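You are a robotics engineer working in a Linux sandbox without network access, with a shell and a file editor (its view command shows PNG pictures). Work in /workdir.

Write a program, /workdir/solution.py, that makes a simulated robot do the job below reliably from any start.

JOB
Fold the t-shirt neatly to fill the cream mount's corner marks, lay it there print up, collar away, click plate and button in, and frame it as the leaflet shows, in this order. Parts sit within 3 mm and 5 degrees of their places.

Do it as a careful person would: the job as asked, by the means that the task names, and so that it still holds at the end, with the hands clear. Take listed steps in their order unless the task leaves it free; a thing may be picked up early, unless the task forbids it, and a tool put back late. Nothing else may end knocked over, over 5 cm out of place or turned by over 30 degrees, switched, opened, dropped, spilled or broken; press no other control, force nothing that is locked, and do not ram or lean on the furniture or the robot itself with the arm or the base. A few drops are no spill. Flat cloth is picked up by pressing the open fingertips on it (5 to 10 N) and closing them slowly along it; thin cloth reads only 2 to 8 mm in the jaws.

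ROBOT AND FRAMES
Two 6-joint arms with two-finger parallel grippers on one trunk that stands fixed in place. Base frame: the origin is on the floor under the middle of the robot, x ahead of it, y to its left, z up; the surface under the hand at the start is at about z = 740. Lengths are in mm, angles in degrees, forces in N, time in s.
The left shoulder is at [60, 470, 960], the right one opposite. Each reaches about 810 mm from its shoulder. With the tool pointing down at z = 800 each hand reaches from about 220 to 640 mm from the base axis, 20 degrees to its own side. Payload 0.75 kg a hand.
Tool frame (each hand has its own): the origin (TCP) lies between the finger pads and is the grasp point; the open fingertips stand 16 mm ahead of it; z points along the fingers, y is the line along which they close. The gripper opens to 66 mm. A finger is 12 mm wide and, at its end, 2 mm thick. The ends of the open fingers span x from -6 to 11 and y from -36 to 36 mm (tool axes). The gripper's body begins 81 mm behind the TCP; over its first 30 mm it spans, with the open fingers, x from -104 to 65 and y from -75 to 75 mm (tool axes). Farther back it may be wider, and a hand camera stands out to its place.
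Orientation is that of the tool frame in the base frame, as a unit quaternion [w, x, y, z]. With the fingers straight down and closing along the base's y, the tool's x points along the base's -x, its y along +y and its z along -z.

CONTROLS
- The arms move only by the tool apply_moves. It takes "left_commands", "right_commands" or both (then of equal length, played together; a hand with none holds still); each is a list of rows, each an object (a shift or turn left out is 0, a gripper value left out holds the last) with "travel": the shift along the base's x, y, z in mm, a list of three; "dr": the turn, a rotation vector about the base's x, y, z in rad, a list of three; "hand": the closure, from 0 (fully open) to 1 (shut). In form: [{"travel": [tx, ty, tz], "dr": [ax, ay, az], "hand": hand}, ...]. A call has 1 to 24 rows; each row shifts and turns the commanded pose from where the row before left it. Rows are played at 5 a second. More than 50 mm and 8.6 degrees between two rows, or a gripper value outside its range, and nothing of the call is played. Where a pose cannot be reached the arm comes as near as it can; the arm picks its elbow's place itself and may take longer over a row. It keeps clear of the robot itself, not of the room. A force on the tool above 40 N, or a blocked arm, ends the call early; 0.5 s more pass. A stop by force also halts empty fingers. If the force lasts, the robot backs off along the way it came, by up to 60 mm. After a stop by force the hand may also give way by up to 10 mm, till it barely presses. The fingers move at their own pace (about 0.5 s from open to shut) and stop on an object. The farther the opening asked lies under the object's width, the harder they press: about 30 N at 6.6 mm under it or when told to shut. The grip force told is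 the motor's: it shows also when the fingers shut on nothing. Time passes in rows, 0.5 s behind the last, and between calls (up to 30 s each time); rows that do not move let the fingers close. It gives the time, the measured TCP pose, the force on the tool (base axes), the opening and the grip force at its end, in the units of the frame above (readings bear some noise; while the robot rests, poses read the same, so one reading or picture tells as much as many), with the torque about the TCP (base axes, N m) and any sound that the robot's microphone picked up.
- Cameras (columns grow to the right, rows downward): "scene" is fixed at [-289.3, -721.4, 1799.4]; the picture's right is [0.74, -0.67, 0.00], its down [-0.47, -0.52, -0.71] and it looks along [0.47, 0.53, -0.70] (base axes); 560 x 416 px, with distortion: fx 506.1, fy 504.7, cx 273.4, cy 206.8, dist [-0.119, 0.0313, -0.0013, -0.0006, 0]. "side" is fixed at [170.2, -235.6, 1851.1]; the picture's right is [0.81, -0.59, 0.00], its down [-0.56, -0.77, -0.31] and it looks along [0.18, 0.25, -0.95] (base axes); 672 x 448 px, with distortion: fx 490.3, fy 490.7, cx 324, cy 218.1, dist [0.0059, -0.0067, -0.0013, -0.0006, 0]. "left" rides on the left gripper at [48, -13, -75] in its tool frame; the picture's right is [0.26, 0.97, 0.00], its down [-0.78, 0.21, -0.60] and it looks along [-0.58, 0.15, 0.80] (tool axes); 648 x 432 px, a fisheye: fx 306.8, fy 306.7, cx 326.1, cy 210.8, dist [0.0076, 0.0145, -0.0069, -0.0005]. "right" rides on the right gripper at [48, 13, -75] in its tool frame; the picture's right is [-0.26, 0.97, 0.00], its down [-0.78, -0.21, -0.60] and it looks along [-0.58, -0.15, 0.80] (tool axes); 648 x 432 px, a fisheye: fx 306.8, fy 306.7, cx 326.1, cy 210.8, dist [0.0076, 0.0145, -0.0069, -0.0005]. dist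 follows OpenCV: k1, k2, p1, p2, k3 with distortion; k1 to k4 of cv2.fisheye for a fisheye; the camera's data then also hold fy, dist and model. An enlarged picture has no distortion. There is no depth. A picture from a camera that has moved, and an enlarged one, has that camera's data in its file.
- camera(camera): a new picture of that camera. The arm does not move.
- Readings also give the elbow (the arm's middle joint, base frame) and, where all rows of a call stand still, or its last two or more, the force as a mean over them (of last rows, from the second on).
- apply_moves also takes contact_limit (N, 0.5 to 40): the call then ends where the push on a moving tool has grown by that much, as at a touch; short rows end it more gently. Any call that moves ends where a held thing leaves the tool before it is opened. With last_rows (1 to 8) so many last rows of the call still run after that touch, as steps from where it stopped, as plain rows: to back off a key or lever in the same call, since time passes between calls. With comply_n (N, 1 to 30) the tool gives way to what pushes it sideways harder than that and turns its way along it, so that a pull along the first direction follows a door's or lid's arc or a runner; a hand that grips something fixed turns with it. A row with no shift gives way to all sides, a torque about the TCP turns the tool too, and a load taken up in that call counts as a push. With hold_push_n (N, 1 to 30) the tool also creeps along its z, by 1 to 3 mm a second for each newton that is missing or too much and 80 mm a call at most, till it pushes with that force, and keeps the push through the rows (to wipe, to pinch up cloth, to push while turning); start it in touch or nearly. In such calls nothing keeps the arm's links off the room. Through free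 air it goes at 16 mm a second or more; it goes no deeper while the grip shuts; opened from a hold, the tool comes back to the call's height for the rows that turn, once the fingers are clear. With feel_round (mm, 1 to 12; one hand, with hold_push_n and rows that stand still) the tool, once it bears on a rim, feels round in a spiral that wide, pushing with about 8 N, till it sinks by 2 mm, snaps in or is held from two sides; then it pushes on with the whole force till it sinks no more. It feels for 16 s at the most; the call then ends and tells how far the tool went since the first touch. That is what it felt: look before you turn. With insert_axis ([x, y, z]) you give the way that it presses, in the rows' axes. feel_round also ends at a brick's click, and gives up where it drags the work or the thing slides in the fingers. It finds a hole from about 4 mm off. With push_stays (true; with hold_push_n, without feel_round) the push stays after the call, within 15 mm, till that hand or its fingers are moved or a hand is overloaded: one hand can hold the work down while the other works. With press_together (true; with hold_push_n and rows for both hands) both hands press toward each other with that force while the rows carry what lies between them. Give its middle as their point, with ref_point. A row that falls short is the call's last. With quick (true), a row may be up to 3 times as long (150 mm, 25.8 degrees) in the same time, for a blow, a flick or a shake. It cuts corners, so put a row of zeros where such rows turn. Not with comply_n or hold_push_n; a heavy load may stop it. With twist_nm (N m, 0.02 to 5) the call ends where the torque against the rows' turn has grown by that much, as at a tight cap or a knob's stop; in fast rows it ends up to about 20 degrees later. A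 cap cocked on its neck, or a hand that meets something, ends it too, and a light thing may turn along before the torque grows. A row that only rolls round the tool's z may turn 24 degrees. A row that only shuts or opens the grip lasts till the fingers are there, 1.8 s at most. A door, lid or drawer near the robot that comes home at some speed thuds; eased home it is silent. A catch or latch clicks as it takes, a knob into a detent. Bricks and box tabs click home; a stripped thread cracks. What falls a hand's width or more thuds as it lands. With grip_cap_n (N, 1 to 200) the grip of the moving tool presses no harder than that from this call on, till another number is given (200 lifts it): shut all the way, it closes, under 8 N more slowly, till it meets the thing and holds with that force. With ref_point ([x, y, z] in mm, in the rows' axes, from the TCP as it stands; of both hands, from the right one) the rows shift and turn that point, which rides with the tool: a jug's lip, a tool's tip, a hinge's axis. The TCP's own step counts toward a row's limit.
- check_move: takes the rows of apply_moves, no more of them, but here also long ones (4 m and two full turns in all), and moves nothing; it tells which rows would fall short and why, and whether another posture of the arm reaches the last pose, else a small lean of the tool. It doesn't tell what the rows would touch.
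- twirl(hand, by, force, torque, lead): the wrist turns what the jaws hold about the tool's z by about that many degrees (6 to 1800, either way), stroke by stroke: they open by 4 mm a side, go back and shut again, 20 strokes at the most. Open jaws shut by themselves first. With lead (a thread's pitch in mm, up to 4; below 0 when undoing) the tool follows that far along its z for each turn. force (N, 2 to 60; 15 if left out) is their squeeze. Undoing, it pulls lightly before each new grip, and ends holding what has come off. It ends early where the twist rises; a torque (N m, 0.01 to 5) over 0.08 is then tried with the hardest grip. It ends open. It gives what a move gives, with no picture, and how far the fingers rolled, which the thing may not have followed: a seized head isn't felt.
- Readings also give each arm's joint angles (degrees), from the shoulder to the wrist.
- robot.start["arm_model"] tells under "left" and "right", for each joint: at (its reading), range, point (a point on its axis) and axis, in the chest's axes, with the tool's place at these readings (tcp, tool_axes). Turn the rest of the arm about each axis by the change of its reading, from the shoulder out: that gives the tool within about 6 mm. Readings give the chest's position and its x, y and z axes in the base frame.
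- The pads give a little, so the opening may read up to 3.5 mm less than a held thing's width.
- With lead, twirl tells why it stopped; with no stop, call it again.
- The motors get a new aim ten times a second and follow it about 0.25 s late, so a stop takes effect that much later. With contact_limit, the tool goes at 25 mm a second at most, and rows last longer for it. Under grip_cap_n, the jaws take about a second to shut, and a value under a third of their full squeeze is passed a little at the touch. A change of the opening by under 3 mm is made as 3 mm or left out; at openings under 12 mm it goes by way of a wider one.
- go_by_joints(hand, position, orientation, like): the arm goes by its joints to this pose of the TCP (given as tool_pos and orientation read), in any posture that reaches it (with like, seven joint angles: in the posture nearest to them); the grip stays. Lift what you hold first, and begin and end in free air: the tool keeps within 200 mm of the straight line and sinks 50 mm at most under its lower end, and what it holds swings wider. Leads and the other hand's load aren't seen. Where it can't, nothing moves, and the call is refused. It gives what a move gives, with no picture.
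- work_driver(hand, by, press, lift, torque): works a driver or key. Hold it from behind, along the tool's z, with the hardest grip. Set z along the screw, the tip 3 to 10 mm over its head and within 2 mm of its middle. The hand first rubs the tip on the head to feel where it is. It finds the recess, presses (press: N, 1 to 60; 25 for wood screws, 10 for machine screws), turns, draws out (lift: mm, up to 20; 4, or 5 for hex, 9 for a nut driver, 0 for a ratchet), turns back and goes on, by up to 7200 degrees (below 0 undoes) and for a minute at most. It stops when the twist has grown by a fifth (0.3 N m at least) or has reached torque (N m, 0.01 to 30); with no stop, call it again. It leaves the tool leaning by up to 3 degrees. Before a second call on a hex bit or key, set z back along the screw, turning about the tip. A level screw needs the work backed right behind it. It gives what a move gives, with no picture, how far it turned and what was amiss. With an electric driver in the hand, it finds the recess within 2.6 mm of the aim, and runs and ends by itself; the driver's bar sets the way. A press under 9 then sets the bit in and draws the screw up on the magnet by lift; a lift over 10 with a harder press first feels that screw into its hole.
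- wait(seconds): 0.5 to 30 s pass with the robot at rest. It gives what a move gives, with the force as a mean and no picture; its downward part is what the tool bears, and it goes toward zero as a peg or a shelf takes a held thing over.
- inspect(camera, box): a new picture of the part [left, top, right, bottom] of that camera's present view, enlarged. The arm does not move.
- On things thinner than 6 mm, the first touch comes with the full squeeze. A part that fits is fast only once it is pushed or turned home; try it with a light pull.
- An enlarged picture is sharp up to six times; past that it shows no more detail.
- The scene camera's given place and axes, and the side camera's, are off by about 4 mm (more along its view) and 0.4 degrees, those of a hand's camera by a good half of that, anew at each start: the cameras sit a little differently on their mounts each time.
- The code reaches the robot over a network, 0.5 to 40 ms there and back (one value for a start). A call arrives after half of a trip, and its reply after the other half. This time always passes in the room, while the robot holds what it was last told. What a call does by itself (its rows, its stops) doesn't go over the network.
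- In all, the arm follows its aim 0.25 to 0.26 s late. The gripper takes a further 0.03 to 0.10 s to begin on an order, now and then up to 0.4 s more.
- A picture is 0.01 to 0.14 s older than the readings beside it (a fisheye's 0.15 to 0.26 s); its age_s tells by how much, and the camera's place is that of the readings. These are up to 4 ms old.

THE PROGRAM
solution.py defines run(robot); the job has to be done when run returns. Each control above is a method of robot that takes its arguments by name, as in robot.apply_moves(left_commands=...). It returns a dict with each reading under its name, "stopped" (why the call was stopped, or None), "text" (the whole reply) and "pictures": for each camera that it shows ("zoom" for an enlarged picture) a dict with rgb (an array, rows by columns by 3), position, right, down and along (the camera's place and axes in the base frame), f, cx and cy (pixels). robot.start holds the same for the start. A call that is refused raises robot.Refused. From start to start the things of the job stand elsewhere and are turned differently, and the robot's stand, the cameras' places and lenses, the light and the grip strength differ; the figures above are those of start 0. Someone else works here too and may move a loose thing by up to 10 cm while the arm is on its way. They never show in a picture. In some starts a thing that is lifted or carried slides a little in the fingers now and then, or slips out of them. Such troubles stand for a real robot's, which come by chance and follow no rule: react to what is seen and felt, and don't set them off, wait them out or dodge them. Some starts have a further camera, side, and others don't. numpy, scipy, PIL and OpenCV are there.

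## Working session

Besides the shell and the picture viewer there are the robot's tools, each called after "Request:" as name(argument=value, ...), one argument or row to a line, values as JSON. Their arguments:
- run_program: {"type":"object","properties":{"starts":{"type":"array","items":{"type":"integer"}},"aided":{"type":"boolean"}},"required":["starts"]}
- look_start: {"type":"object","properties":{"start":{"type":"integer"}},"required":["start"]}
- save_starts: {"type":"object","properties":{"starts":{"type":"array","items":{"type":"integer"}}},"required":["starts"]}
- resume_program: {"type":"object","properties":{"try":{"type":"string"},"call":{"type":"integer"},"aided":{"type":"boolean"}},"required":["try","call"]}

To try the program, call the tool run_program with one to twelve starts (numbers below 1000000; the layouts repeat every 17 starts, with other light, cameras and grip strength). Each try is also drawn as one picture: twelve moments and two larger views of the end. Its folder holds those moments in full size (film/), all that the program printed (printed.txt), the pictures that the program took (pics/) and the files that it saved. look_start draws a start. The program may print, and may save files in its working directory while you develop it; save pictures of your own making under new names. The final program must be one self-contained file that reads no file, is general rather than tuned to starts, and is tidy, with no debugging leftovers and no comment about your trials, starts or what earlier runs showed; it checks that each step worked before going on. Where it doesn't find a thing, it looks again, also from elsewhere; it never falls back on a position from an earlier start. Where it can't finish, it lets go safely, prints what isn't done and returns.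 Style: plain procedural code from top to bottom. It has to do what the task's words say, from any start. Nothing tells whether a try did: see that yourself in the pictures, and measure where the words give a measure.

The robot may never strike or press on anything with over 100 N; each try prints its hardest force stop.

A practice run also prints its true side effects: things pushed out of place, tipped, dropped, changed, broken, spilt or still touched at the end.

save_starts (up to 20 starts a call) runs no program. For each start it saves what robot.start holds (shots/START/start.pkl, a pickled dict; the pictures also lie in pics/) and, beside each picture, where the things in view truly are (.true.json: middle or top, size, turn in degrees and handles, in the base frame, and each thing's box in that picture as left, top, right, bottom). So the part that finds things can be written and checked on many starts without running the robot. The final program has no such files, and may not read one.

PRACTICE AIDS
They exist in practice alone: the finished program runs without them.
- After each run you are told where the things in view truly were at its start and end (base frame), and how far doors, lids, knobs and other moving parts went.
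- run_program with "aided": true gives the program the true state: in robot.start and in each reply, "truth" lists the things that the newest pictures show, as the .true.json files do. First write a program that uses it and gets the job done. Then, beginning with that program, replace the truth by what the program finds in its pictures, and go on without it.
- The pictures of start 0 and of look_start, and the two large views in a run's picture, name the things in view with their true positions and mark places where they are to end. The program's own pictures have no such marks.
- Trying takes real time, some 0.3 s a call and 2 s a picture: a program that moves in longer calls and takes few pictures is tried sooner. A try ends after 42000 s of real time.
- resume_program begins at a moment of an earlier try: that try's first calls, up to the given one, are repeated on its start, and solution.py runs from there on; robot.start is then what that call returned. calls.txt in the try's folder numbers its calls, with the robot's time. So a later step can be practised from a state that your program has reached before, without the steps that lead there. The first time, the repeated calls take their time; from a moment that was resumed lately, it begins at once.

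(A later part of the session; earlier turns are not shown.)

```bash
cd /workdir; cat dev/p_1vision.py dev/p_2calib.py
```

```text
# ---------------------------------------------------------------- cameras

def project(c, points):
    d = np.asarray(points, float) - c['position']
    x, y, z = d @ c['right'], d @ c['down'], d @ c['along']
    k = c.get('dist')
    if c.get('model') == 'fisheye':
        r = np.maximum(np.hypot(x, y), 1e-9)
        t = np.minimum(np.arctan2(r, z), 1.5)
        g = t * (1 + k[0] * t ** 2 + k[1] * t ** 4 + k[2] * t ** 6 + k[3] * t ** 8) / r
        u, v = x * g, y * g
    else:
        z = np.maximum(z, 1e-3)
        u, v = x / z, y / z
        if k is not None:
            r2 = np.minimum(u * u + v * v, 1.5)
            g = 1 + k[0] * r2 + k[1] * r2 ** 2 + k[4] * r2 ** 3
            u, v = (u * g + 2 * k[2] * u * v + k[3] * (r2 + 2 * u * u),
                    v * g + k[2] * (r2 + 2 * v * v) + 2 * k[3] * u * v)
    return np.stack([c['f'] * u + c['cx'], c.get('fy', c['f']) * v + c['cy']], -1)


def sample(image, uv, border=np.nan):
    flat = np.asarray(uv, np.float32).reshape(len(uv), -1, 2)
    values = cv2.remap(image, flat[..., 0], flat[..., 1], cv2.INTER_LINEAR, borderValue=border)
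    return values.reshape(uv.shape[:-1] + image.shape[2:])


def moved(c, x):
    R = turn(x[3:])
    return {**c, 'position': c['position'] + x[:3], **{k: R @ c[k] for k in ('right', 'down', 'along')}}


def tint_of(c):
    """Gains that give the table its usual green in a camera's pictures."""
    rgb = chart(c, vec(450, 0, TABLE), (200, 450), 4.0).rgb
    red, warm = hues(rgb)
    table = (abs(warm - red - 0.36) < 0.2) & (rgb[..., 1] > 50) & (rgb.max(-1) < 240)
    return np.exp([-np.median(np.r_[red[table] + 0.2, 0]), 0, np.median(np.r_[warm[table] - 0.15, 0])])


def corrected(name, c):
    """A picture without its colour cast and with its camera at the calibrated pose."""
    x = S.lens_error[name]
    if name in HANDS:
        p, R = read_pose(name)
        x = np.r_[R @ x[:3], R @ x[3:]] + arm_effects(name, p, R, c['position']) @ S.arm_error[name]
    if c['rgb'] is not None:
        c = {**c, 'rgb': np.where(c['rgb'] < 254, np.minimum(c['rgb'] * S.tint[name] + 0.5, 255), 255).astype(np.uint8)}
    return moved(c, x)


def picture(name):
    return corrected(name, robot.camera(camera=name)['pictures'][name])


def enlarged(name, c, centre, half, axes=np.eye(3)):
    """An enlarged picture of a square in the plane of the first two axes, from the camera that c describes."""
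    size = vec(*S.cameras[name]['size'])
    uv = project(c, centre + half * vec([1, 1, 0], [1, -1, 0], [-1, 1, 0], [-1, -1, 0]) @ axes.T)
    box = np.r_[np.clip(uv.min(0), 0, size - 40), np.clip(uv.max(0), 40, size)]
    return corrected(name, robot.inspect(camera=name, box=[int(v) for v in box])['pictures']['zoom'])


def fixed_cameras():
    """Names of the fixed cameras; first the overhead one, which looks down most steeply."""
    return sorted(set(S.cameras) - set(HANDS), key=lambda name: S.cameras[name]['along'][2])


def view(name, centre, half):
    return enlarged(name, corrected(name, S.cameras[name]), centre, half)


def chart(c, centre, half, step=1.0, axes=np.eye(3)):
    """The picture laid onto the plane through centre; rows go along the first axis, columns along the second."""
    s, t = (np.arange(-h, h + step / 2, step) for h in np.broadcast_to(half, 2))
    points = centre + np.stack(np.meshgrid(s, t, [0.0], indexing='ij'), -1)[:, :, 0] @ axes.T
    return SimpleNamespace(rgb=sample(c['rgb'], project(c, points), 0), points=points, step=step)


def square_to(eye, centre):
    """Axes of the plane through a point that lies square to the line of sight; the third points at the eye."""
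    toward = unit(eye - centre)
    across = unit(np.cross(UP, toward))
    return np.c_[np.cross(across, toward), across, toward]


def hues(rgb):
    """Logarithms of red over green and of green over blue."""
    v = np.log(cv2.blur(rgb.astype(np.float32), (3, 3)) + 2)
    return v[..., 0] - v[..., 1], v[..., 1] - v[..., 2]


def yellow(rgb):
    red, warm = hues(rgb)
    return (red > -0.07) & (warm - 0.7 * red > 0.42) & (rgb.max(-1) > 40)


def green(rgb):
    red, warm = hues(rgb)
    return (warm - red > 0.19) & (red < -0.04)


def blue(rgb):
    return (hues(rgb)[1] < -0.15) & (rgb[..., 2] > 30)


def white(rgb):
    red, warm = hues(rgb)
    return (abs(warm - red) < 0.19) & (abs(red) < 0.12) & (rgb[..., 1] > 70)


def pale(rgb):
    red, warm = hues(rgb)
    return (red > -0.08) & (red < 0.25) & (abs(warm - 0.7 * red - 0.1) < 0.3) & (rgb[..., 1] > 0.45 * np.percentile(rgb[..., 1], 99))


def disc(n):
    return cv2.getStructuringElement(cv2.MORPH_ELLIPSE, (int(n) | 1, int(n) | 1))


def opened(mask, n):
    return cv2.morphologyEx(mask.astype(np.uint8), cv2.MORPH_OPEN, disc(n)) > 0


def closed(mask, n):
    return cv2.morphologyEx(mask.astype(np.uint8), cv2.MORPH_CLOSE, disc(n)) > 0


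def outlines(m, mask):
    """Outlines of the patches of a mask on a chart, in the base frame, the largest first."""
    found = cv2.findContours(mask.astype(np.uint8), cv2.RETR_LIST, cv2.CHAIN_APPROX_NONE)[0]
    return [m.points[line[:, 0, 1], line[:, 0, 0]] for line in sorted(found, key=cv2.contourArea, reverse=True)]


def area(line):
    return cv2.contourArea(line[:, :2].astype(np.float32))


def box_round(line, toward=0.0):
    """The tightest rectangle round an outline: middle, yaw (the one nearest to toward), length and width."""
    yaw = nearest(cv2.minAreaRect(line[:, :2].astype(np.float32))[2], toward, 90)
    local = line @ about_up(yaw)
    length, width = np.ptp(local[:, :2], axis=0)
    return SimpleNamespace(middle=about_up(yaw) @ (local.min(0) + local.max(0)) / 2, yaw=yaw, length=length, width=width)


def off_box(half):
    return lambda q: (abs(q[:, :2]) - half).max(1)


def fit_solid(views, distance, height, top, R, spreads, scale):
    """Pose of an upright prism whose silhouette fits the outlines seen from each eye, and the outlines' misses.

    distance tells how far points lie outside its cross-section; spreads, how far off the first guess may be.
    """
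    eyes = np.vstack([np.broadcast_to(eye, line.shape) for eye, line in views])
    rays = np.vstack([line for _, line in views]) - eyes

    def misses(x, use):
        Q = turn(x[3:]) @ R
        start, ahead = (eyes[use] - top - x[:3]) @ Q, rays[use] @ Q
        return np.min([distance(start - ahead * (start[:, 2:] + depth) / ahead[:, 2:])
                       for depth in np.linspace(0, height, 7 if height else 1)], 0)

    def softened(y, use, tolerance):
        off = misses(y, use)
        return np.r_[np.sign(off) * np.sqrt(np.log1p((off / tolerance) ** 2) * 30 / max(len(off), 1)) * tolerance / scale, y / spreads]

    x, every = np.zeros(6), slice(None)
    for tolerance in (4 * scale, 2 * scale, scale):
        x = least_squares(softened, x, args=(abs(misses(x, every)) < 5 * tolerance, tolerance), x_scale=spreads, ftol=1e-4).x
    return SimpleNamespace(top=top + x[:3], R=turn(x[3:]) @ R, misses=abs(misses(x, every)))


# ---------------------------------------------------------------- the mount, and calibration by it

MOUNT = vec(135, 95)
MARKS = vec(90, 76.2)


def on_mount(x, y, z=BOARD):
    return level(S.mount + vec(x, y, 0), z)


def spot_mount(c, centre, half):
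    """Middle of the pale rectangle of the mount's size, or None."""
    m = chart(c, centre, half, 4.0)
    mask = pale(m.rgb).astype(np.float32)
    inner, outer = (tuple(int(v) for v in (MOUNT[::-1] + rim) / 2) for rim in (0, 20))
    inside, whole = (cv2.boxFilter(mask, -1, k, normalize=False, borderType=cv2.BORDER_CONSTANT) for k in (inner, outer))
    score = inside / np.prod(inner) - (whole - inside) / (np.prod(outer) - np.prod(inner))
    return m.points[np.unravel_index(score.argmax(), score.shape)] if score.max() > 0.55 else None


def mount_lines():
    """Points along the mount's edges and corner marks, the ways across them, and which lie on marks."""
    points, across, marks = [], [], []
    for corner in vec([1, 1], [-1, 1], [-1, -1], [1, -1]):
        for axis in np.eye(2):
            along = corner * axis[::-1]
            for half, inward, mark in ((MOUNT, np.linspace(6, MOUNT @ abs(along) - 4, 12), False),
                                       (MARKS, np.linspace(4, 13, 4), True)):
                points += [on_mount(*(corner * half - along * s)) for s in inward]
                across += len(inward) * [np.r_[corner * axis, 0]]
                marks += len(inward) * [mark]
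    return np.array(points), np.array(across), np.array(marks)


def sight_mount(c, x=np.zeros(6), reaches=(16, 8, 5, 3, 3)):
    """How far a picture's camera stands off its pose, judged by the mount, and the covariance of that; or None."""
    shade = cv2.GaussianBlur(c['rgb'][..., 0].astype(np.float32), (0, 0), 0.7)
    shade[cv2.dilate(opened(c['rgb'].max(2) < 62, 11).astype(np.uint8), disc(7)) > 0] = np.nan
    points, across, marks = mount_lines()
    index = np.arange(len(points))
    for reach in reaches:
        seen = moved(c, x)
        uv = project(seen, points)
        normal = (project(seen, points + np.cross(across, UP)) - uv)[:, ::-1] * (1, -1)
        normal *= np.sign(((project(seen, points + across) - uv) * normal).sum(1, keepdims=True))
        normal /= np.maximum(np.linalg.norm(normal, axis=1, keepdims=True), 1e-9)
        s = np.arange(-reach - 3, reach + 3.1, 0.5)
        probe = sample(shade, uv[:, None] + s[:, None] * normal[:, None])
        score = np.nan_to_num(np.where(marks[:, None], np.minimum(probe[:, :-12], probe[:, 12:]) - probe[:, 6:-6],
                                       probe[:, 4:-8] - probe[:, 8:-4]))
        k = np.clip(score.argmax(1), 1, score.shape[1] - 2)
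        before, peak, after = (score[index, k + i] for i in (-1, 0, 1))
        found = uv + normal * (s[k + 6] + 0.25 * np.clip((before - after) / (before - 2 * peak + after - 1e-6), -2, 2))[:, None]
        use = (peak > 20) & (~marks | (reach < 6))

        def misses(y):
            return np.r_[((project(moved(c, y), points[use]) - found[use]) * normal[use]).sum(1), y[:3] / 60, y[3:] / 0.3]

        fit = least_squares(misses, x, loss='cauchy', f_scale=reach / 6, x_scale=[1, 1, 1, 0.005, 0.005, 0.005])
        x = fit.x
    good = abs(fit.fun[:-6]) < 0.7
    if good.sum() < 60 or marks[use][good].sum() < 6:
        return None
    return x, 0.5 ** 2 * np.linalg.inv(fit.jac.T @ fit.jac + 1e-9 * np.eye(6))


def sight_mount_afar(c):
    """The same for a camera that may be some degrees off."""
    found = spot_mount(c, S.mount, 330)
    if found is None:
        return None
    return sight_mount(c, np.r_[0, 0, 0, np.cross(unit(found - c['position']), unit(S.mount - c['position']))])


def sight_fingers(hand, pictures):
    """Shift of a hand's camera in tool axes, judged by where the open fingers' corners show; or None."""
    c, (p, R) = pictures[-1], read_pose(hand)
    shade = np.max([each['rgb'][..., 1] for each in pictures], 0).astype(np.float32)
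    corners = p + vec([8.7, gap(hand) / 2 + 1, TIP], [8.7, -gap(hand) / 2 - 1, TIP]) @ R.T
    window = np.stack(np.meshgrid(*2 * [np.arange(-26, 26, 0.25)]), -1)
    found = []
    for corner in corners:
        uv = project(c, corner)
        ahead = window @ unit(project(c, corner + R @ vec(1, 0, 1)) - uv)
        patch = sample(shade, uv + window, 0)
        dark = opened(patch < (np.percentile(patch, 5) + np.percentile(patch[ahead > 5], 15)) / 2, 5)
        if not dark.any():
            return None
        found.append(uv + window[dark & (ahead > ahead[dark].max() - 0.5)].mean(0))
    fit = least_squares(lambda x: np.r_[(project(c, corners - R @ x) - found).ravel(), x / 10], np.zeros(3))
    return fit.x if abs(fit.fun).max() < 1.5 and norm(fit.x) < 9 else None


def sightings_by(hand, stands):
    """Sightings of the mount by a hand's camera, each with what the unknown errors would add to it."""
    sightings, pictures = [], []
    for tip in stands:
        if len(sightings) == 3:
            break
        go(hand, way(tip, attitude(angle_of(S.mount - tip)), 66), way())
        c, (p, R) = picture(hand), read_pose(hand)
        pictures.append(c)
        sighting = sight_mount_afar(c)
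        if sighting is not None:
            effects = np.c_[np.kron(np.eye(2), R), arm_effects(hand, p, R, c['position'])]
            sightings.append((hand, 1, effects, sighting[0], sighting[1] + np.diag(np.repeat([0.6, 0.0025], 3) ** 2)))
    if len(sightings) < 2:
        raise Stuck('the %s hand could not be calibrated on the mount' % hand)
    shift = sight_fingers(hand, pictures)
    if shift is not None:
        sightings.append((hand, 0, np.eye(3, 15), shift, 0.7 ** 2 * np.eye(3)))
    return sightings


def solve_errors(sightings):
    """Finds the mount's place and the errors of cameras and joints that explain the sightings best."""
    spreads = {'mount': vec(30, 30)}
    for name in S.cameras:
        spreads[name] = (np.repeat([2.5, 0.004, 0.015, 0.005, 0.04, 6], [3, 3, 1, 2, 3, 3]) if name in HANDS
                         else np.repeat([5, 0.008], 3))
    ends = dict(zip(spreads, np.cumsum([len(v) for v in spreads.values()])))
    columns = {name: slice(ends[name] - len(spreads[name]), ends[name]) for name in spreads}
    weight = np.diag(np.concatenate(list(spreads.values())) ** -2.0)
    pull = np.zeros(len(weight))
    for name, by_mount, effects, x, covariance in sightings:
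        A = np.zeros((len(x), len(weight)))
        A[:, columns['mount']] = -by_mount * np.eye(len(x), 2)
        A[:, columns[name]] = effects
        weight += A.T @ np.linalg.solve(covariance, A)
        pull += A.T @ np.linalg.solve(covariance, x)
    errors = np.linalg.solve(weight, pull)
    S.mount = S.mount + np.r_[errors[:2], 0]
    for name in S.cameras:
        S.lens_error[name] = errors[columns[name]][:6]
    for h in HANDS:
        S.arm_error[h] = errors[columns[h]][6:]
        take_stand(h)


def clearance(hand, tip, points):
    """How far an arm keeps from the overhead camera's lines of sight to some points."""
    elbow, wrist, _ = posture(hand, tip, attitude())
    eye = S.cameras[fixed_cameras()[0]]['position']
    arm = np.vstack([np.linspace(a, b, 8) for a, b in ((shoulder(hand), elbow), (elbow, wrist), (wrist, tip))])
    return np.linalg.norm(np.cross((arm - eye)[:, None], [unit(p - eye) for p in points]), axis=2).min()


def rest(hand):
    """The waypoint where a hand is out of the overhead camera's way, above all to the place being watched."""
    table = [vec(x, y, TABLE) for x in (250, 420, 600) for y in range(-450, 301, 75)]
    watched = [S.watched + vec(x, y, 0) for x in (-170, 0, 170) for y in (-170, 0, 170)]
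    stands = ((170, 640, 1040), (70, 680, 1040), (260, 850, 950), (70, 910, 950), (330, 600, 1000), (480, 680, 950), (380, 880, 950))
    tip = max((vec(x, y * SIDE[hand], z) for x, y, z in stands),
              key=lambda each: min(clearance(hand, each, table), 85) + 4 * min(clearance(hand, each, watched), 75))
    return way(tip, attitude(bearing(hand, tip) - 27 * SIDE[hand]))


def stand_back(*hands):
    move([{h: way(level(aim_of(h), max(aim_of(h)[2], 860))) for h in hands}, {h: rest(h) for h in hands}])


def calibrate():
    S.watched = vec(470, -250, TABLE)
    go_both([rest(h) for h in HANDS], [way(), way()])
    for name in 2 * fixed_cameras():
        S.mount = spot_mount(picture(name), vec(480, -100, BOARD), (340, 700))
        if S.mount is not None:
            break
    else:
        raise Stuck('the mount was not found')
    sightings = []
    for name in fixed_cameras():
        sighting = sight_mount_afar(view(name, S.mount, 200))
        if sighting is not None:
            sightings.append((name, 1, np.eye(6), *sighting))
    y = max(S.mount[1] + 300, -60)
    stands = {'right': [on_mount(-150, 0, 920), on_mount(-20, -110, 930), vec(420, y - 100, 960)],
              'left': [vec(370, y, 990), vec(470, y + 10, 930), vec(330, y - 60, 920)]}
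    for h in ('right', 'left'):
        sightings += sightings_by(h, stands[h] + [tip + 70 * UP for tip in stands[h]])
        go(h, rest(h))
    solve_errors(sightings)
```

```bash
cd /workdir; cat dev/p_3things.py dev/p_5frame.py dev/p_8run.py
```

```text
# ---------------------------------------------------------------- finding things

FRAME, FRAME_WALL, FRAME_HEIGHT = vec(150.5, 110.5), 13.6, 48.0
FRAME_TOP = TABLE + FRAME_HEIGHT
LABEL, BUTTON_RADIUS, PART_HEIGHT, PEG = vec(30, 8), 12.0, 10.0, 7.0
PART_TOP = TABLE + PEG + PART_HEIGHT
BUTTON_STANCES = ((0, 12.0), (32, 10.2), (93, 12.2), (180, 5.0))
LYING, HELD = vec(8, 8, 0.1, 0.001, 0.001, 0.05), vec(8, 8, 8, 0.05, 0.05, 0.05)


def spot_frame(c, centre, half):
    """Rough pose of the frame as it lies on the table, or None."""
    top, foot = (chart(c, level(centre, z), half, 4.0) for z in (FRAME_TOP - 3, TABLE + 3))
    walls = (white(top.rgb) & white(foot.rgb)).astype(np.float32)
    grid = np.stack(np.meshgrid(*2 * [np.arange(-200, 201, 4.0)], [0.0], indexing='ij'), -1).reshape(-1, 3)
    best, found = 0.3, None
    for yaw in range(-90, 90, 3):
        off = off_box(FRAME)(grid @ about_up(yaw)).reshape(101, 101) + FRAME_WALL / 2
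        on, beside = (cv2.filter2D(walls, -1, band / band.sum(), borderType=cv2.BORDER_CONSTANT)
                      for band in (abs(off) < 6, abs(abs(off) - 14) < 5))
        score = on - beside
        if score.max() > best:
            best = score.max()
            found = SimpleNamespace(top=level(top.points[np.unravel_index(score.argmax(), score.shape)], FRAME_TOP), R=about_up(yaw))
    return found


def sight_frame(cameras, guess, spreads):
    """The frame's pose, refined on its outline against the table, or None."""
    views = []
    for name in cameras:
        c = view(name, guess.top, 215)
        m = chart(c, guess.top - 24 * UP, FRAME + 45, 0.7, about_up(angle_of(guess.R[:, 0])))
        lit = cv2.erode((m.rgb.max(-1) > 45).astype(np.uint8), disc(7))
        table = closed(opened(green(m.rgb), 3), 3)
        edge = table ^ np.roll(table, 1, 0) | table ^ np.roll(table, 1, 1)
        views.append((c['position'], m.points[edge & (lit > 0)][::4]))
    fit = fit_solid(views, off_box(FRAME), FRAME_HEIGHT, guess.top, guess.R, spreads, 0.5)
    return fit if (fit.misses < 1.2).sum() > 110 * len(views) else None


def lying_frame(name, guess):
    """The frame's pose where it lies, or None. Over the mount it may lie askew."""
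    if abs(guess.top - S.mount)[1] < MOUNT[1] + abs(guess.R[1, :2]) @ FRAME:
        return sight_frame(fixed_cameras(), guess, HELD)
    return sight_frame([name], guess, LYING)


def find_frame(near=None):
    for name in 2 * fixed_cameras():
        found = near and lying_frame(name, near)
        if not found:
            guess = spot_frame(picture(name), on_mount(-20, 300), (260, 620))
            found = guess and lying_frame(name, guess)
        if found:
            return found
    raise Stuck('the frame was not found')


def spot_button(c, centre, half, step=1.0):
    """Outline of the blue button, or None."""
    m = chart(c, centre, half, step)
    lines = [line for line in outlines(m, opened(closed(blue(m.rgb), 3 / step), 8 / step))
             if max(200, 1.1 * np.linalg.norm(line - line.mean(0), axis=1).max() ** 2) < area(line) < 1000]
    return min(lines, key=lambda line: norm(line.mean(0) - centre), default=None)


def spot_label(c, centre, half, step=1.0):
    """Outline of the plate's bright label within its dark rim, or None."""
    m = chart(c, centre, half, step)
    red = m.rgb[..., 0]
    brightest, coloured = cv2.dilate(red, disc(max(3 / step, 7))), ~green(m.rgb) & (red > 55)
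    for share in (0.6, 0.75, 0.85, 0.45):
        for line in outlines(m, coloured & (red > share * brightest)):
            if 450 < area(line) < 1150:
                box = box_round(line)
                width, length = sorted((box.length, box.width))
                if abs(length - 2 * LABEL[0]) < 6 and 9 < width < 19 and area(line) > 0.8 * length * width:
                    return line
    return None


def long_way(line):
    box = box_round(line)
    return box.middle, box.yaw + 90 * (box.width > box.length)


def sight_plate(c, line):
    """Pose of the plate's top from its label's outline, its first axis the way that the words run."""
    middle, yaw = long_way(line)
    fit = min((fit_solid([(c['position'], line[::3])], off_box(LABEL), 0, middle, about_up(yaw) @ turn([roll, 0, 0]),
                         vec(5, 5, 5, 0.4, 0.1, 0.2), 0.2) for roll in (-0.5, 0, 0.5)),
              key=lambda each: np.minimum(each.misses, 0.5).mean())
    s, t = np.arange(-21, 21.1, 0.25), np.arange(-1.5, 1.6, 0.25)
    shade = sample(c['rgb'][..., 0].astype(np.float32),
                   project(c, fit.top + s[:, None, None] * fit.R[:, 0] + t[:, None] * fit.R[:, 1]), 0).mean(1)
    first_gap, last_gap = (shade[abs(s - at) < 0.9].mean() / shade[abs(abs(s - at) - 2.8) < 1.3].mean() for at in (-17, 17))
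    if last_gap > first_gap:
        fit.R = fit.R @ about_up(180)
    say('words', round(abs(first_gap - last_gap), 2))
    return fit


def tangent_planes(c, line, ways):
    """Outward normals of the planes through the camera that touch an outline from some directions."""
    rays = line - c['position']
    ahead = unit(rays.mean(0))
    ways = ways - np.outer(np.dot(ways, ahead), ahead)
    normals = ways - np.outer((rays / (rays @ ahead)[:, None] @ ways.T).max(0), ahead)
    return normals / np.linalg.norm(normals, axis=1, keepdims=True)


def fit_button(c, normals, middle, R, spreads):
    """The button with these axes, its disc shifted from middle so as to touch the planes best.

    Its cost tells how badly it fits, and whether the brown peg shows where it should.
    """
    slope = normals @ R[:, 2]
    extent = (BUTTON_RADIUS - 1) * np.sqrt(1 - np.minimum(slope ** 2, 1)) + (PART_HEIGHT / 2 - 1) * abs(slope) + 1
    off = wanted = normals @ (c['position'] - middle) - extent
    for tolerance in (30, 2, 1, 0.5, 0.25, 0.25, 0.25):
        weighted = normals.T * 12 / len(off) / (tolerance ** 2 + off ** 2) * max(tolerance / 0.25, 1) ** 2
        shift = np.linalg.solve(weighted @ normals + np.diag(spreads ** -2.0), weighted @ wanted)
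        off = wanted - normals @ shift
    cost = 6 * np.log1p((off / 0.25) ** 2).mean() + norm(shift / spreads) ** 2 / 2
    peg = middle + shift - 9.5 * R[:, 2]
    if unit(c['position'] - peg) @ R[:, 2] < 0.25:
        cost += 2 if np.median(hues(chart(c, peg, 1.2, 0.3, square_to(c['position'], peg)).rgb)[0]) < 0.13 else -2
    return SimpleNamespace(top=middle + shift + PART_HEIGHT / 2 * R[:, 2], R=R, cost=cost)


def ground_under(p):
    """Height of what a part rests on at a place, and how well that is known."""
    off = abs(p - S.mount)[:2]
    if S.shirt_laid and (off < MARKS + 3).all():
        return BOARD + 12, 8
    return (BOARD if (off < MOUNT).all() else TABLE), (4 if abs(max(off - MOUNT)) < 12 else 1.5)


def sight_button(c, line):
    """Pose of a button that stands on its peg, has tipped, stands on its rim or lies upside down."""
    normals = tangent_planes(c, line, [heading(angle) for angle in range(0, 360, 6)])
    ray, (ground, spread) = line.mean(0) - c['position'], ground_under(line.mean(0))
    fits = [fit_button(c, normals, c['position'] + ray * (ground + height - c['position'][2]) / ray[2],
                       about_up(yaw) @ turn([0, np.radians(tilt), 0]), vec(20, 20, spread))
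            for tilt, height in BUTTON_STANCES for yaw in range(0, 360 if tilt % 180 else 1, 10)]
    best = min(fits[1:], key=lambda each: each.cost)
    say('costs', round(fits[0].cost, 2), round(best.cost, 2))
    return best if best.cost < 0.7 * fits[0].cost - 0.2 else fits[0]


def middle_of(part):
    return part.top - PART_HEIGHT / 2 * part.R[:, 2]


def tilt_of(thing):
    return float(np.degrees(np.arccos(np.clip(thing.R[2, 2], -1, 1))))


def find_hole(c, place):
    """The peg hole near where it is expected, or None."""
    m = chart(c, place, 11, 0.2)
    red = m.rgb[..., 0]
    dots = [line.mean(0) for line in outlines(m, red < 0.55 * np.percentile(red, 70))
            if 9 < area(line) < 30 and np.ptp(line, axis=0).max() < 7]
    return min(dots, key=lambda dot: norm(dot - place), default=None)


# ---------------------------------------------------------------- the frame

def frame_grip(hand, frame):
    """Where and how to grip a long wall, so that the hand faces ahead once that wall is on its own side."""
    sides = [sign * frame.R[:, 1] for sign in (1, -1)]
    out = min(sides, key=lambda side: abs(norm((frame.top + FRAME[1] * side - shoulder(hand))[:2]) - 400) - 300 * SIDE[hand] * side[1])
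    return frame.top + (FRAME[1] - FRAME_WALL / 2) * out - 22 * UP, attitude(angle_of(out) - 90 * SIDE[hand]), out


def holds_frame(hand):
    return abs(gap(hand) - FRAME_WALL) < 4


def take_frame(hand, frame):
    """Grips the frame by a long wall. Gives its pose in the hand, its second axis toward that wall; or None."""
    tip, R, out = frame_grip(hand, frame)
    go(hand, way(level(aim_of(hand), max(aim_of(hand)[2], 870))), way(tip + 70 * UP, R, 44))
    frame = find_frame(frame)
    if norm(frame_grip(hand, frame)[0] - tip) > 8:
        return None
    go(hand, way(tip + 35 * UP, opening=30 if norm((tip - S.mount)[:2]) < 160 else 44))
    settle(hand, within=2.5, degrees=1.5)
    if not (go(hand, way(tip, speed=100), way(), way(opening=0, rows=3), way()) and holds_frame(hand)):
        return None
    frame = lying_frame(fixed_cameras()[0], frame) or frame
    say('frame', hand, frame.top, round(angle_of(frame.R[:, 0]), 1), round(tilt_of(frame), 1))
    if frame.R[:, 1] @ out < 0:
        frame.R = frame.R @ about_up(180)
    return hold_of(hand, frame)


def square_for(hand):
    """The frame's axes with its long walls along x and the held one on the hand's own side."""
    return about_up(90 - 90 * SIDE[hand])


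def carry_frame(hand, hold, middle, lift):
    """Carries the held frame to above a place and turns it square. False if that went wrong."""
    now = carried(hand, hold)
    first = angle_of(now.R[:, 0])
    last = nearest(angle_of(square_for(hand)[:, 0]), first, 360)
    ways = [way(*bring(hold, level(now.top, FRAME_TOP + lift), about_up(first)), speed=120)]
    for s in np.linspace(0, 1, 3 + int(abs(last - first) / 12))[1:]:
        top = level(now.top + s * (2 - s) * (middle - now.top), FRAME_TOP + lift)
        ways.append(way(*bring(hold, top, about_up(first + s * s * (last - first))), speed=150))
    return go(hand, *ways, way()) and holds_frame(hand)


def leave_frame(hand):
    go(hand, way(), way(opening=max(S.opening[hand], 26), rows=2), way(), way(aim_of(hand) + 30 * UP, speed=80))
    stand_back(hand)


def shift_frame(frame, middle):
    """Moves the frame to another place on the table with the left hand."""
    hold = take_frame('left', frame)
    if hold:
        carry_frame('left', hold, middle, 22)
        now = carried('left', hold)
        if holds_frame('left'):
            tip, R = bring(hold, level(now.top, FRAME_TOP), about_up(angle_of(now.R[:, 0])))
            go('left', way(tip + 10 * UP, R, speed=150), way(tip - 2 * UP, speed=50))
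    leave_frame('left')


def lower_frame(hold):
    """Lines the held frame up with the mount by sight and lets it down round it, feeling about if it catches."""
    def at(lift, shift=0 * UP, **options):
        return way(*bring(hold, on_mount(0, 0, FRAME_TOP + lift) + shift, square_for('right')), **options)

    for lift in (50, 30, 16):
        go('right', at(lift, speed=80))
        settle('right', within=1, degrees=0.4)
        if not holds_frame('right'):
            return
        seen = sight_frame(fixed_cameras(), carried('right', hold), HELD)
        say('air', lift, seen and (seen.top - S.mount, seen.top - carried('right', hold).top, np.degrees(rotvec(seen.R @ square_for('right').T))))
        hold = hold_of('right', seen) if seen else hold
    go('right', at(14, speed=80))
    settle('right', within=0.7, degrees=0.3, rounds=5)
    go('right', at(-2, speed=30), way())
    for radius in (2.5, 5):
        say('down', carried('right', hold).top - S.mount, np.degrees(rotvec(carried('right', hold).R @ square_for('right').T)))
        if carried('right', hold).top[2] < FRAME_TOP + 3.5:
            break
        go('right', *[at(1, radius * heading(angle), rows=2) for angle in range(0, 361, 45)], at(-2, rows=2), way())


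def frame_sits(frame):
    say('sits', frame.top - S.mount, round(tilt_of(frame), 1), round(nearest(angle_of(frame.R[:, 0]), 0), 1))
    return norm((frame.top - S.mount)[:2]) < 4.5 and frame.top[2] < FRAME_TOP + 3.2 and abs(nearest(angle_of(frame.R[:, 0]), 0)) < 3


def set_frame():
    """Sets the frame round the mount; the left hand brings it within the right one's reach first."""
    relay, near = vec(min(S.mount[0] - 10, 490), max(S.mount[1] + 235, 0), 0), None
    for _ in range(9):
        frame = find_frame(near)
        if frame_sits(frame):
            return
        near = None
        if norm((frame_grip('right', frame)[0] - shoulder('right'))[:2]) > 600:
            shift_frame(frame, relay)
            continue
        hold = take_frame('right', frame)
        if hold and carry_frame('right', hold, S.mount, 68):
            lower_frame(hold)
            near = SimpleNamespace(top=on_mount(0, 0, FRAME_TOP), R=np.eye(3))
        leave_frame('right')
    raise Stuck('the frame does not sit round the mount')


# ---------------------------------------------------------------- the job

def let_go():
    """Sets down whatever the hands still hold and takes them out of the way."""
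    for h in HANDS:
        if S.opening[h] == 0 and gap(h) > 0.8:
            go(h, way(level(aim_of(h), TABLE + 10), speed=100), contact_limit=8)
        go(h, way(opening=max(gap(h) + 12, 30), rows=3))
    stand_back(*HANDS)


def run(given):
    begin(given)
    to_do = ['fold the shirt', 'lay it on the mount', 'click the plate in', 'click the button in', 'set the frame']
    try:
        calibrate()
        packet = fold_shirt()
        to_do.pop(0)
        lay_on_mount(packet)
        to_do.pop(0)
        for name in ('plate', 'button'):
            click_in(name)
            to_do.pop(0)
        square_up(16)
        set_frame()
        print('Done.')
    except (Stuck, robot.Refused) as trouble:
        print('Not done: %s (%s).' % (', '.join(to_do), trouble))
        let_go()
```

```bash
cd /workdir; cat dev/p_4parts.py
```

```text
# ---------------------------------------------------------------- plate and button

HOLES = {'plate': [(-119, 20), (-119, -20)], 'button': [(119, 0)]}
PARKING = {'plate': [(-40, -255), (-10, -340)], 'button': [(40, -180), (30, -290)]}
WIDTH = {'plate': 20.0, 'button': 24.0}
SPOT = {'plate': spot_label, 'button': spot_button}
CARRY = PART_TOP + 30
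PAD_MIDDLE = 3.5
YAWS = sorted(range(-150, 151, 15), key=abs)


def hold_of(hand, thing):
    """A thing's pose as it rides with the hand."""
    tip, R = pose(hand)
    return SimpleNamespace(top=(thing.top - tip) @ R, R=R.T @ thing.R)


def bring(hold, top, R):
    """Fingertips and attitude that give the held thing this pose."""
    Q = R @ hold.R.T
    return top - Q @ hold.top, Q


def carried(hand, hold):
    tip, R = pose(hand)
    return SimpleNamespace(top=tip + R @ hold.top, R=R @ hold.R)


def handiest(tip, attitudes):
    """The first of some attitudes in which the right hand reaches a point, or the nearest that it can do."""
    return within_reach('right', tip, max(attitudes, key=lambda R: min(spare_reach('right', tip, R), 14)))


def leaning(yaw, lean):
    return attitude(yaw, lean * heading(yaw))


def seat(name):
    """Where the part's top is when it sits in its holes."""
    return on_mount(*np.mean(HOLES[name], 0), BOARD + PART_HEIGHT)


def parking(name):
    """Where the part's top is when it stands on the table to the right of the mount, clear of the other one."""
    others = [place for other, place in S.seen.items() if other != name]
    return max((on_mount(x, y, PART_TOP) for x, y in PARKING[name]), key=lambda p: min([75] + [norm(p - each) for each in others]))


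def look_for(name):
    """Outline of a part on or round the mount, or None. After the fixed cameras the right hand's looks too."""
    centres = [on_mount(-40, y, PART_TOP) for y in (-180, 200, 500)]
    for camera in fixed_cameras():
        for centre in centres:
            line = SPOT[name](view(camera, centre, 220), centre, (200, 220))
            if line is not None:
                return line
    for centre in centres[:2]:
        outward = bearing('right', centre)
        go('right', way(level(centre - 50 * heading(outward), 980), attitude(outward), 66), way())
        line = SPOT[name](picture('right'), centre, 220)
        if line is not None:
            return line
    stand_back('right')
    return None


def close_look(name, near):
    """An enlarged picture of a part by the right hand's camera and the part's outline in it, or None."""
    c = picture('right')
    line = SPOT[name](c, near, 130, 0.6)
    if line is None:
        return None
    near = box_round(line).middle
    c = enlarged('right', c, near, 42)
    line = SPOT[name](c, near, 42, 0.25)
    return None if line is None else (c, line)


def sight_part(name, near):
    """Pose of a part that lies under the right hand, or None. Close over the mount, only the button's far rim shows well."""
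    seen = close_look(name, near)
    if seen is None or name == 'plate':
        return seen and sight_plate(*seen)
    c, line = seen
    far = [heading(angle) for angle in angle_of(seat(name) - c['position']) + np.arange(-90, 91, 6)]
    part = fit_button(c, tangent_planes(c, line, far), seat(name) - PART_HEIGHT / 2 * UP, np.eye(3), vec(20, 20, 2))
    return part if norm((part.top - seat(name))[:2]) < 3.5 and part.cost < 3 else sight_button(c, line)


def sight_held(name, hold):
    """The part's pose in the right hand, measured anew if it shows. The pads square the plate and hide the button's sides."""
    if name == 'plate':
        across = vec(0, np.sign(hold.R[1, 1]), 0)
        lengthwise = unit(hold.R[:, 0] * (1, 0, 1))
        hold = SimpleNamespace(top=hold.top, R=np.c_[lengthwise, across, np.cross(lengthwise, across)])
    guess = carried('right', hold)
    seen = close_look(name, guess.top)
    if seen is None:
        return hold
    c, line = seen
    if name == 'plate':
        part = fit_solid([(c['position'], line[::3])], off_box(LABEL), 0, guess.top, guess.R, np.repeat([5, 0.1], 3), 0.2)
    else:
        ends = [pose('right')[1] @ heading(angle) for angle in np.r_[-40:41:5, 140:221:5]]
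        part = fit_button(c, tangent_planes(c, line, ends), middle_of(guess), guess.R, vec(9, 9, 1.5))
    say('held', name, hold.top, hold_of('right', part).top, np.degrees(rotvec(hold_of('right', part).R @ hold.R.T)), true_part(name, part))
    return hold_of('right', part) if norm(part.top - guess.top) < 15 else hold


def sight_from_side(hold):
    """How the button has turned between the right hand's fingers, seen by the left hand's camera too. None if it is lost."""
    place = level(parking('button'), CARRY - 6)
    toward = bearing('left', place)
    stand = shoulder('left') + 540 * heading(toward)
    if not carry_part('button', place, attitude(toward)):
        return None
    go('left', way(level(stand, 710 + 0.45 * norm((place - stand)[:2])), leaning(toward, 12), 66), way())
    middle, R = middle_of(carried('right', hold)), pose('right')[1]
    views = []
    for hand, span, spreads in (('left', 65, vec(6, 6, 6)), ('right', 40, vec(9, 9, 3))):
        c = picture(hand)
        axes = square_to(c['position'], middle)
        c = enlarged(hand, c, middle, 32, axes)
        m = chart(c, middle, 30, 0.2, axes)
        lines = outlines(m, opened(closed(blue(m.rgb), 5), 15))
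        ahead = unit(np.cross(R[:, 1], axes[:, 2]))
        ways = [turn(np.radians(angle) * axes[:, 2]) @ ahead * sign for angle in range(-span, span + 1, 5) for sign in (1, -1)]
        views += [(c, tangent_planes(c, line, ways), spreads) for line in lines[:1]]
    stand_back('left')
    if len(views) < 2:
        return hold
    fits = [[fit_button(c, normals, middle, R @ attitude() @ turn([0, angle, 0]), spreads) for c, normals, spreads in views]
            for angle in np.radians(np.arange(-180, 180, 1.5))]
    side, above = min(fits, key=lambda each: each[0].cost + each[1].cost / 2)
    say('side', round(turned_by(hold)), round(turned_by(hold_of('right', above))), 'cost %.1f %.1f' % (side.cost, above.cost), side.top - above.top, hold_of('right', above).top, round(tilt_of(above)), true_part('button', above))
    return hold_of('right', above)


def turned_by(hold):
    """How far the hand has to lean forward to hold the button upright."""
    return angle_of(-hold.R[::-2, 2])


def grip_on(name, part):
    """Fingertips and attitude for a grip across the part, deeper on one that has tipped and leaning the way it has to come back."""
    outward, yaw, tilt = bearing('right', part.top), angle_of(np.cross(part.R[:, 1], UP)), tilt_of(part)
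    tip = middle_of(part) - (7.5 if 20 < tilt < 140 else 3.5) * UP
    if name == 'plate':
        R = handiest(tip, [attitude(nearest(yaw, outward), -np.clip(tilt - 8, 0, 30) * unit(level(part.R[:, 2], 0)))])
    else:
        lean = max(11 - 0.8 * tilt, -36 if norm(part.top - parking(name)) < 50 else -15)
        turns = [(outward + each, 1) for each in YAWS] if tilt < 20 or tilt > 140 else [(yaw, 1), (yaw + 180, -1)]
        R = handiest(tip, [leaning(each, sign * share * lean) for share in (1, 0.6, 0.3) for each, sign in turns
                           if abs(nearest(each, outward, 360) - outward) < 160])
    return tip - PAD_MIDDLE * R[:, 0], R


def holds_part(name):
    return abs(gap('right') - WIDTH[name] + 1) < 3.5


def hover_over(name):
    """Brings the right hand over a part, following it if it is moved. Gives its pose, or None."""
    line = look_for(name)
    if line is None:
        return None
    top, yaw = long_way(line)
    part = SimpleNamespace(top=top, R=about_up(yaw))
    for _ in range(12):
        tip, R = grip_on(name, part)
        go('right', way(level(aim_of('right'), max(aim_of('right')[2], 820))), way(tip - 70 * R[:, 2], R, 46), way())
        before, part = part, sight_part(name, part.top)
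        if part is None:
            return None
        S.seen[name] = part.top
        say('part', name, part.top - S.mount, round(tilt_of(part)), round(angle_of(np.cross(part.R[:, 1], UP))), true_part(name, part))
        may_roll = name == 'button' and 20 < tilt_of(part) < 140
        if norm(part.top - before.top) < (1.6 if may_roll else 20) and np.degrees(norm(rotvec(grip_on(name, part)[1] @ R.T))) < 35:
            break
    return part


def take_part(name, part):
    """Picks a part up with the right hand. Gives its pose in the hand, or None."""
    tip, R = grip_on(name, part)
    go('right', way(tip - 48 * R[:, 2], R, WIDTH[name] + 13))
    home_in('right', tip - 19 * R[:, 2], R, 1.0)
    go('right', way(aim_of('right') + 19 * R[:, 2], speed=45), way())
    say('down', (tip_of('right') - tip) @ R, tip_of('right')[2].round(1), np.degrees(R[:2, 2]))
    go('right', way(opening=0), way(rows=4))
    hold = hold_of('right', part)
    if holds_part(name):
        go('right', way(aim_of('right') + 12 * UP, speed=40), way(level(aim_of('right'), CARRY), speed=100), way())
    if holds_part(name):
        return sight_from_side(hold) if name == 'button' else sight_held(name, hold)
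    say('MISSED', gap('right'))
    go('right', way(opening=45), way(aim_of('right') + 60 * UP))
    return None


def standing(name, hold, place, yaw):
    """Fingertips and attitude that stand the held part at a place, or turn it as far upright as the hand can lean."""
    if name == 'plate':
        R = within_reach('right', place, about_up(yaw) @ hold.R.T)
    else:
        R = handiest(place, [leaning(bearing('right', place) + each, np.clip(turned_by(hold), -36, 40)) for each in YAWS])
    axis = R @ hold.R[:, 2]
    below = max(WIDTH[name] / 2 * norm(axis[:2]) + PART_HEIGHT / 2 * abs(axis[2]), (PART_HEIGHT / 2 + PEG) * axis[2])
    return place + (below - PART_HEIGHT - PEG) * UP - R @ middle_of(hold), R


def carry_part(name, tip, R):
    """Carries the held part over to a pose, round the shirt or above it. False if it is lost on the way."""
    height = max(CARRY, tip[2]) + 14 * (aim_of('right')[1] > S.mount[1] + 150)
    return go('right', way(level(aim_of('right'), height)), way(level(tip, height), R), way(tip), way()) and holds_part(name)


def leave_part(name):
    go('right', way(opening=WIDTH[name] + 2), way(opening=WIDTH[name] + 11, rows=2), way(),
       way(aim_of('right') + 14 * UP, speed=60), way(aim_of('right') + 48 * UP, speed=120), way(opening=40))


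def put_down(name, hold):
    """Stands the held part on the table, to the right of the mount."""
    place = parking(name)
    tip, R = standing(name, hold, place, bearing('right', place) + 180 * (hold.R[0, 0] > 0))
    if carry_part(name, tip + 15 * UP, R):
        home_in('right', tip + 4 * UP, R, 2)
        go('right', way(aim_of('right') - 6 * UP, speed=15), way(rows=2))
        say('stood', (tip_of('right') - tip), np.degrees(R[:2, 2]))
    leave_part(name)


def park_part(name):
    """Sees to it that a part stands upright, out of the shirt's way. False if it is not to be seen."""
    for _ in range(9):
        part = hover_over(name)
        x, y, _ = part.top - S.mount if part else (0, 0, 0)
        clear = part and (tilt_of(part) < 15 or name == 'plate') and (y < -170 or y < -108 and x < -90)
        hold = part and not clear and take_part(name, part)
        if hold:
            put_down(name, hold)
        elif holds_part(name):
            leave_part(name)
        stand_back('right')
        if clear or not part:
            return bool(part)
    raise Stuck('the %s could not be put aside' % name)


def peck(tip, R):
    """Presses the held part lightly down at a place. Gives the height that the fingertips come to."""
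    home_in('right', tip + 3.5 * UP, R)
    at = tip_of('right')
    go('right', way(aim_of('right') - 3.5 * UP, speed=18), way(aim_of('right') - 9 * UP, push=2, rows=3), way(push=2))
    say('try', (at - S.goal)[:2], tip_of('right') - S.goal, S.clicks)
    return tip_of('right')[2]


def well_held(name, hold):
    """Whether the part's pegs point along the fingers and stand out far enough for setting it in."""
    return abs(hold.R[1, 2]) < 0.14 and -14 < turned_by(hold) < 32 and hold.top[2] > -12.5


def set_in(name, hold):
    """Feels the held part's pegs into their holes and leaves it there. False if they did not go in."""
    place = seat(name) + PEG * UP
    for _ in range(2):
        tip, R = standing(name, hold, place, -90)
        hole = max((on_mount(*each) for each in HOLES[name]), key=lambda each: each @ R[:, 0])
        if not carry_part(name, tip + level(hole - place - 41 * R[:, 0], 24 if S.shirt_laid else 10), R):
            return False
        hold, seen = sight_held(name, hold), find_hole(picture('right'), hole)
        say('hole', None if seen is None else (seen - hole)[:2], np.degrees(R[:2, 2]))
        tip, R = standing(name, hold, place if seen is None else place + seen - hole, -90)
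        S.goal = tip.copy()
        go('right', way(tip + 20 * UP, R))
        heights = [peck(tip + vec(0, 7, 0), R)]
        for radius, count in ((0, 1), (1.4, 6), (2.7, 12)):
            for angle in np.arange(count) * 360 / count:
                board = np.median(heights[-3:])
                heights.append(peck(level(tip, board + 0.5) + radius * heading(angle), R))
                if not holds_part(name):
                    return False
                if heights[-1] < board - 2.9:
                    go('right', way(tip_of('right')))
                    leave_part(name)
                    return True
    return False


def sits_in(name):
    """Where the part's top is, if the right hand's camera shows it upright in its holes; else None."""
    place = seat(name)
    part = sight_part(name, place)
    say('placed', name, part and (part.top - place, round(tilt_of(part), 1), round(angle_of(part.R[:, 0]), 1), round(getattr(part, 'cost', 0), 1), true_part(name, part)))
    if part and norm((part.top - place)[:2]) < 3.5 and part.top[2] < place[2] + 4.5 and tilt_of(part) < 14:
        return level(part.top, place[2])
    return None


def press_home(top, clicks):
    """Presses on a part with the shut fingertips, harder each time, till it has clicked."""
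    R = S.aim['right'][1]
    tip = top - PAD_MIDDLE * level(R[:, 0], 0)
    for push in (17, 23, 29):
        go('right', way(tip + 16 * UP, opening=0))
        home_in('right', tip + 6 * UP, R, 1.5)
        go('right', way(aim_of('right') - 6 * UP, speed=30), way(push=push, rows=5), way(push=push, rows=3), way(rows=2))
        say('pressed', push, tip_of('right') - tip, S.clicks - clicks)
        if S.clicks > clicks:
            break
    go('right', way(tip + 20 * UP, speed=100), way(tip + 45 * UP, opening=40), way())


def click_in(name):
    for _ in range(10):
        clicks, part = S.clicks, hover_over(name)
        hold = part and take_part(name, part)
        top = sits_in(name) if hold and well_held(name, hold) and set_in(name, hold) else None
        if top is not None:
            press_home(top, clicks)
            if S.clicks > clicks and sits_in(name) is not None:
                return stand_back('right')
        elif hold and holds_part(name):
            put_down(name, hold)
        stand_back('right')
    raise Stuck('the %s did not click in' % name)
```

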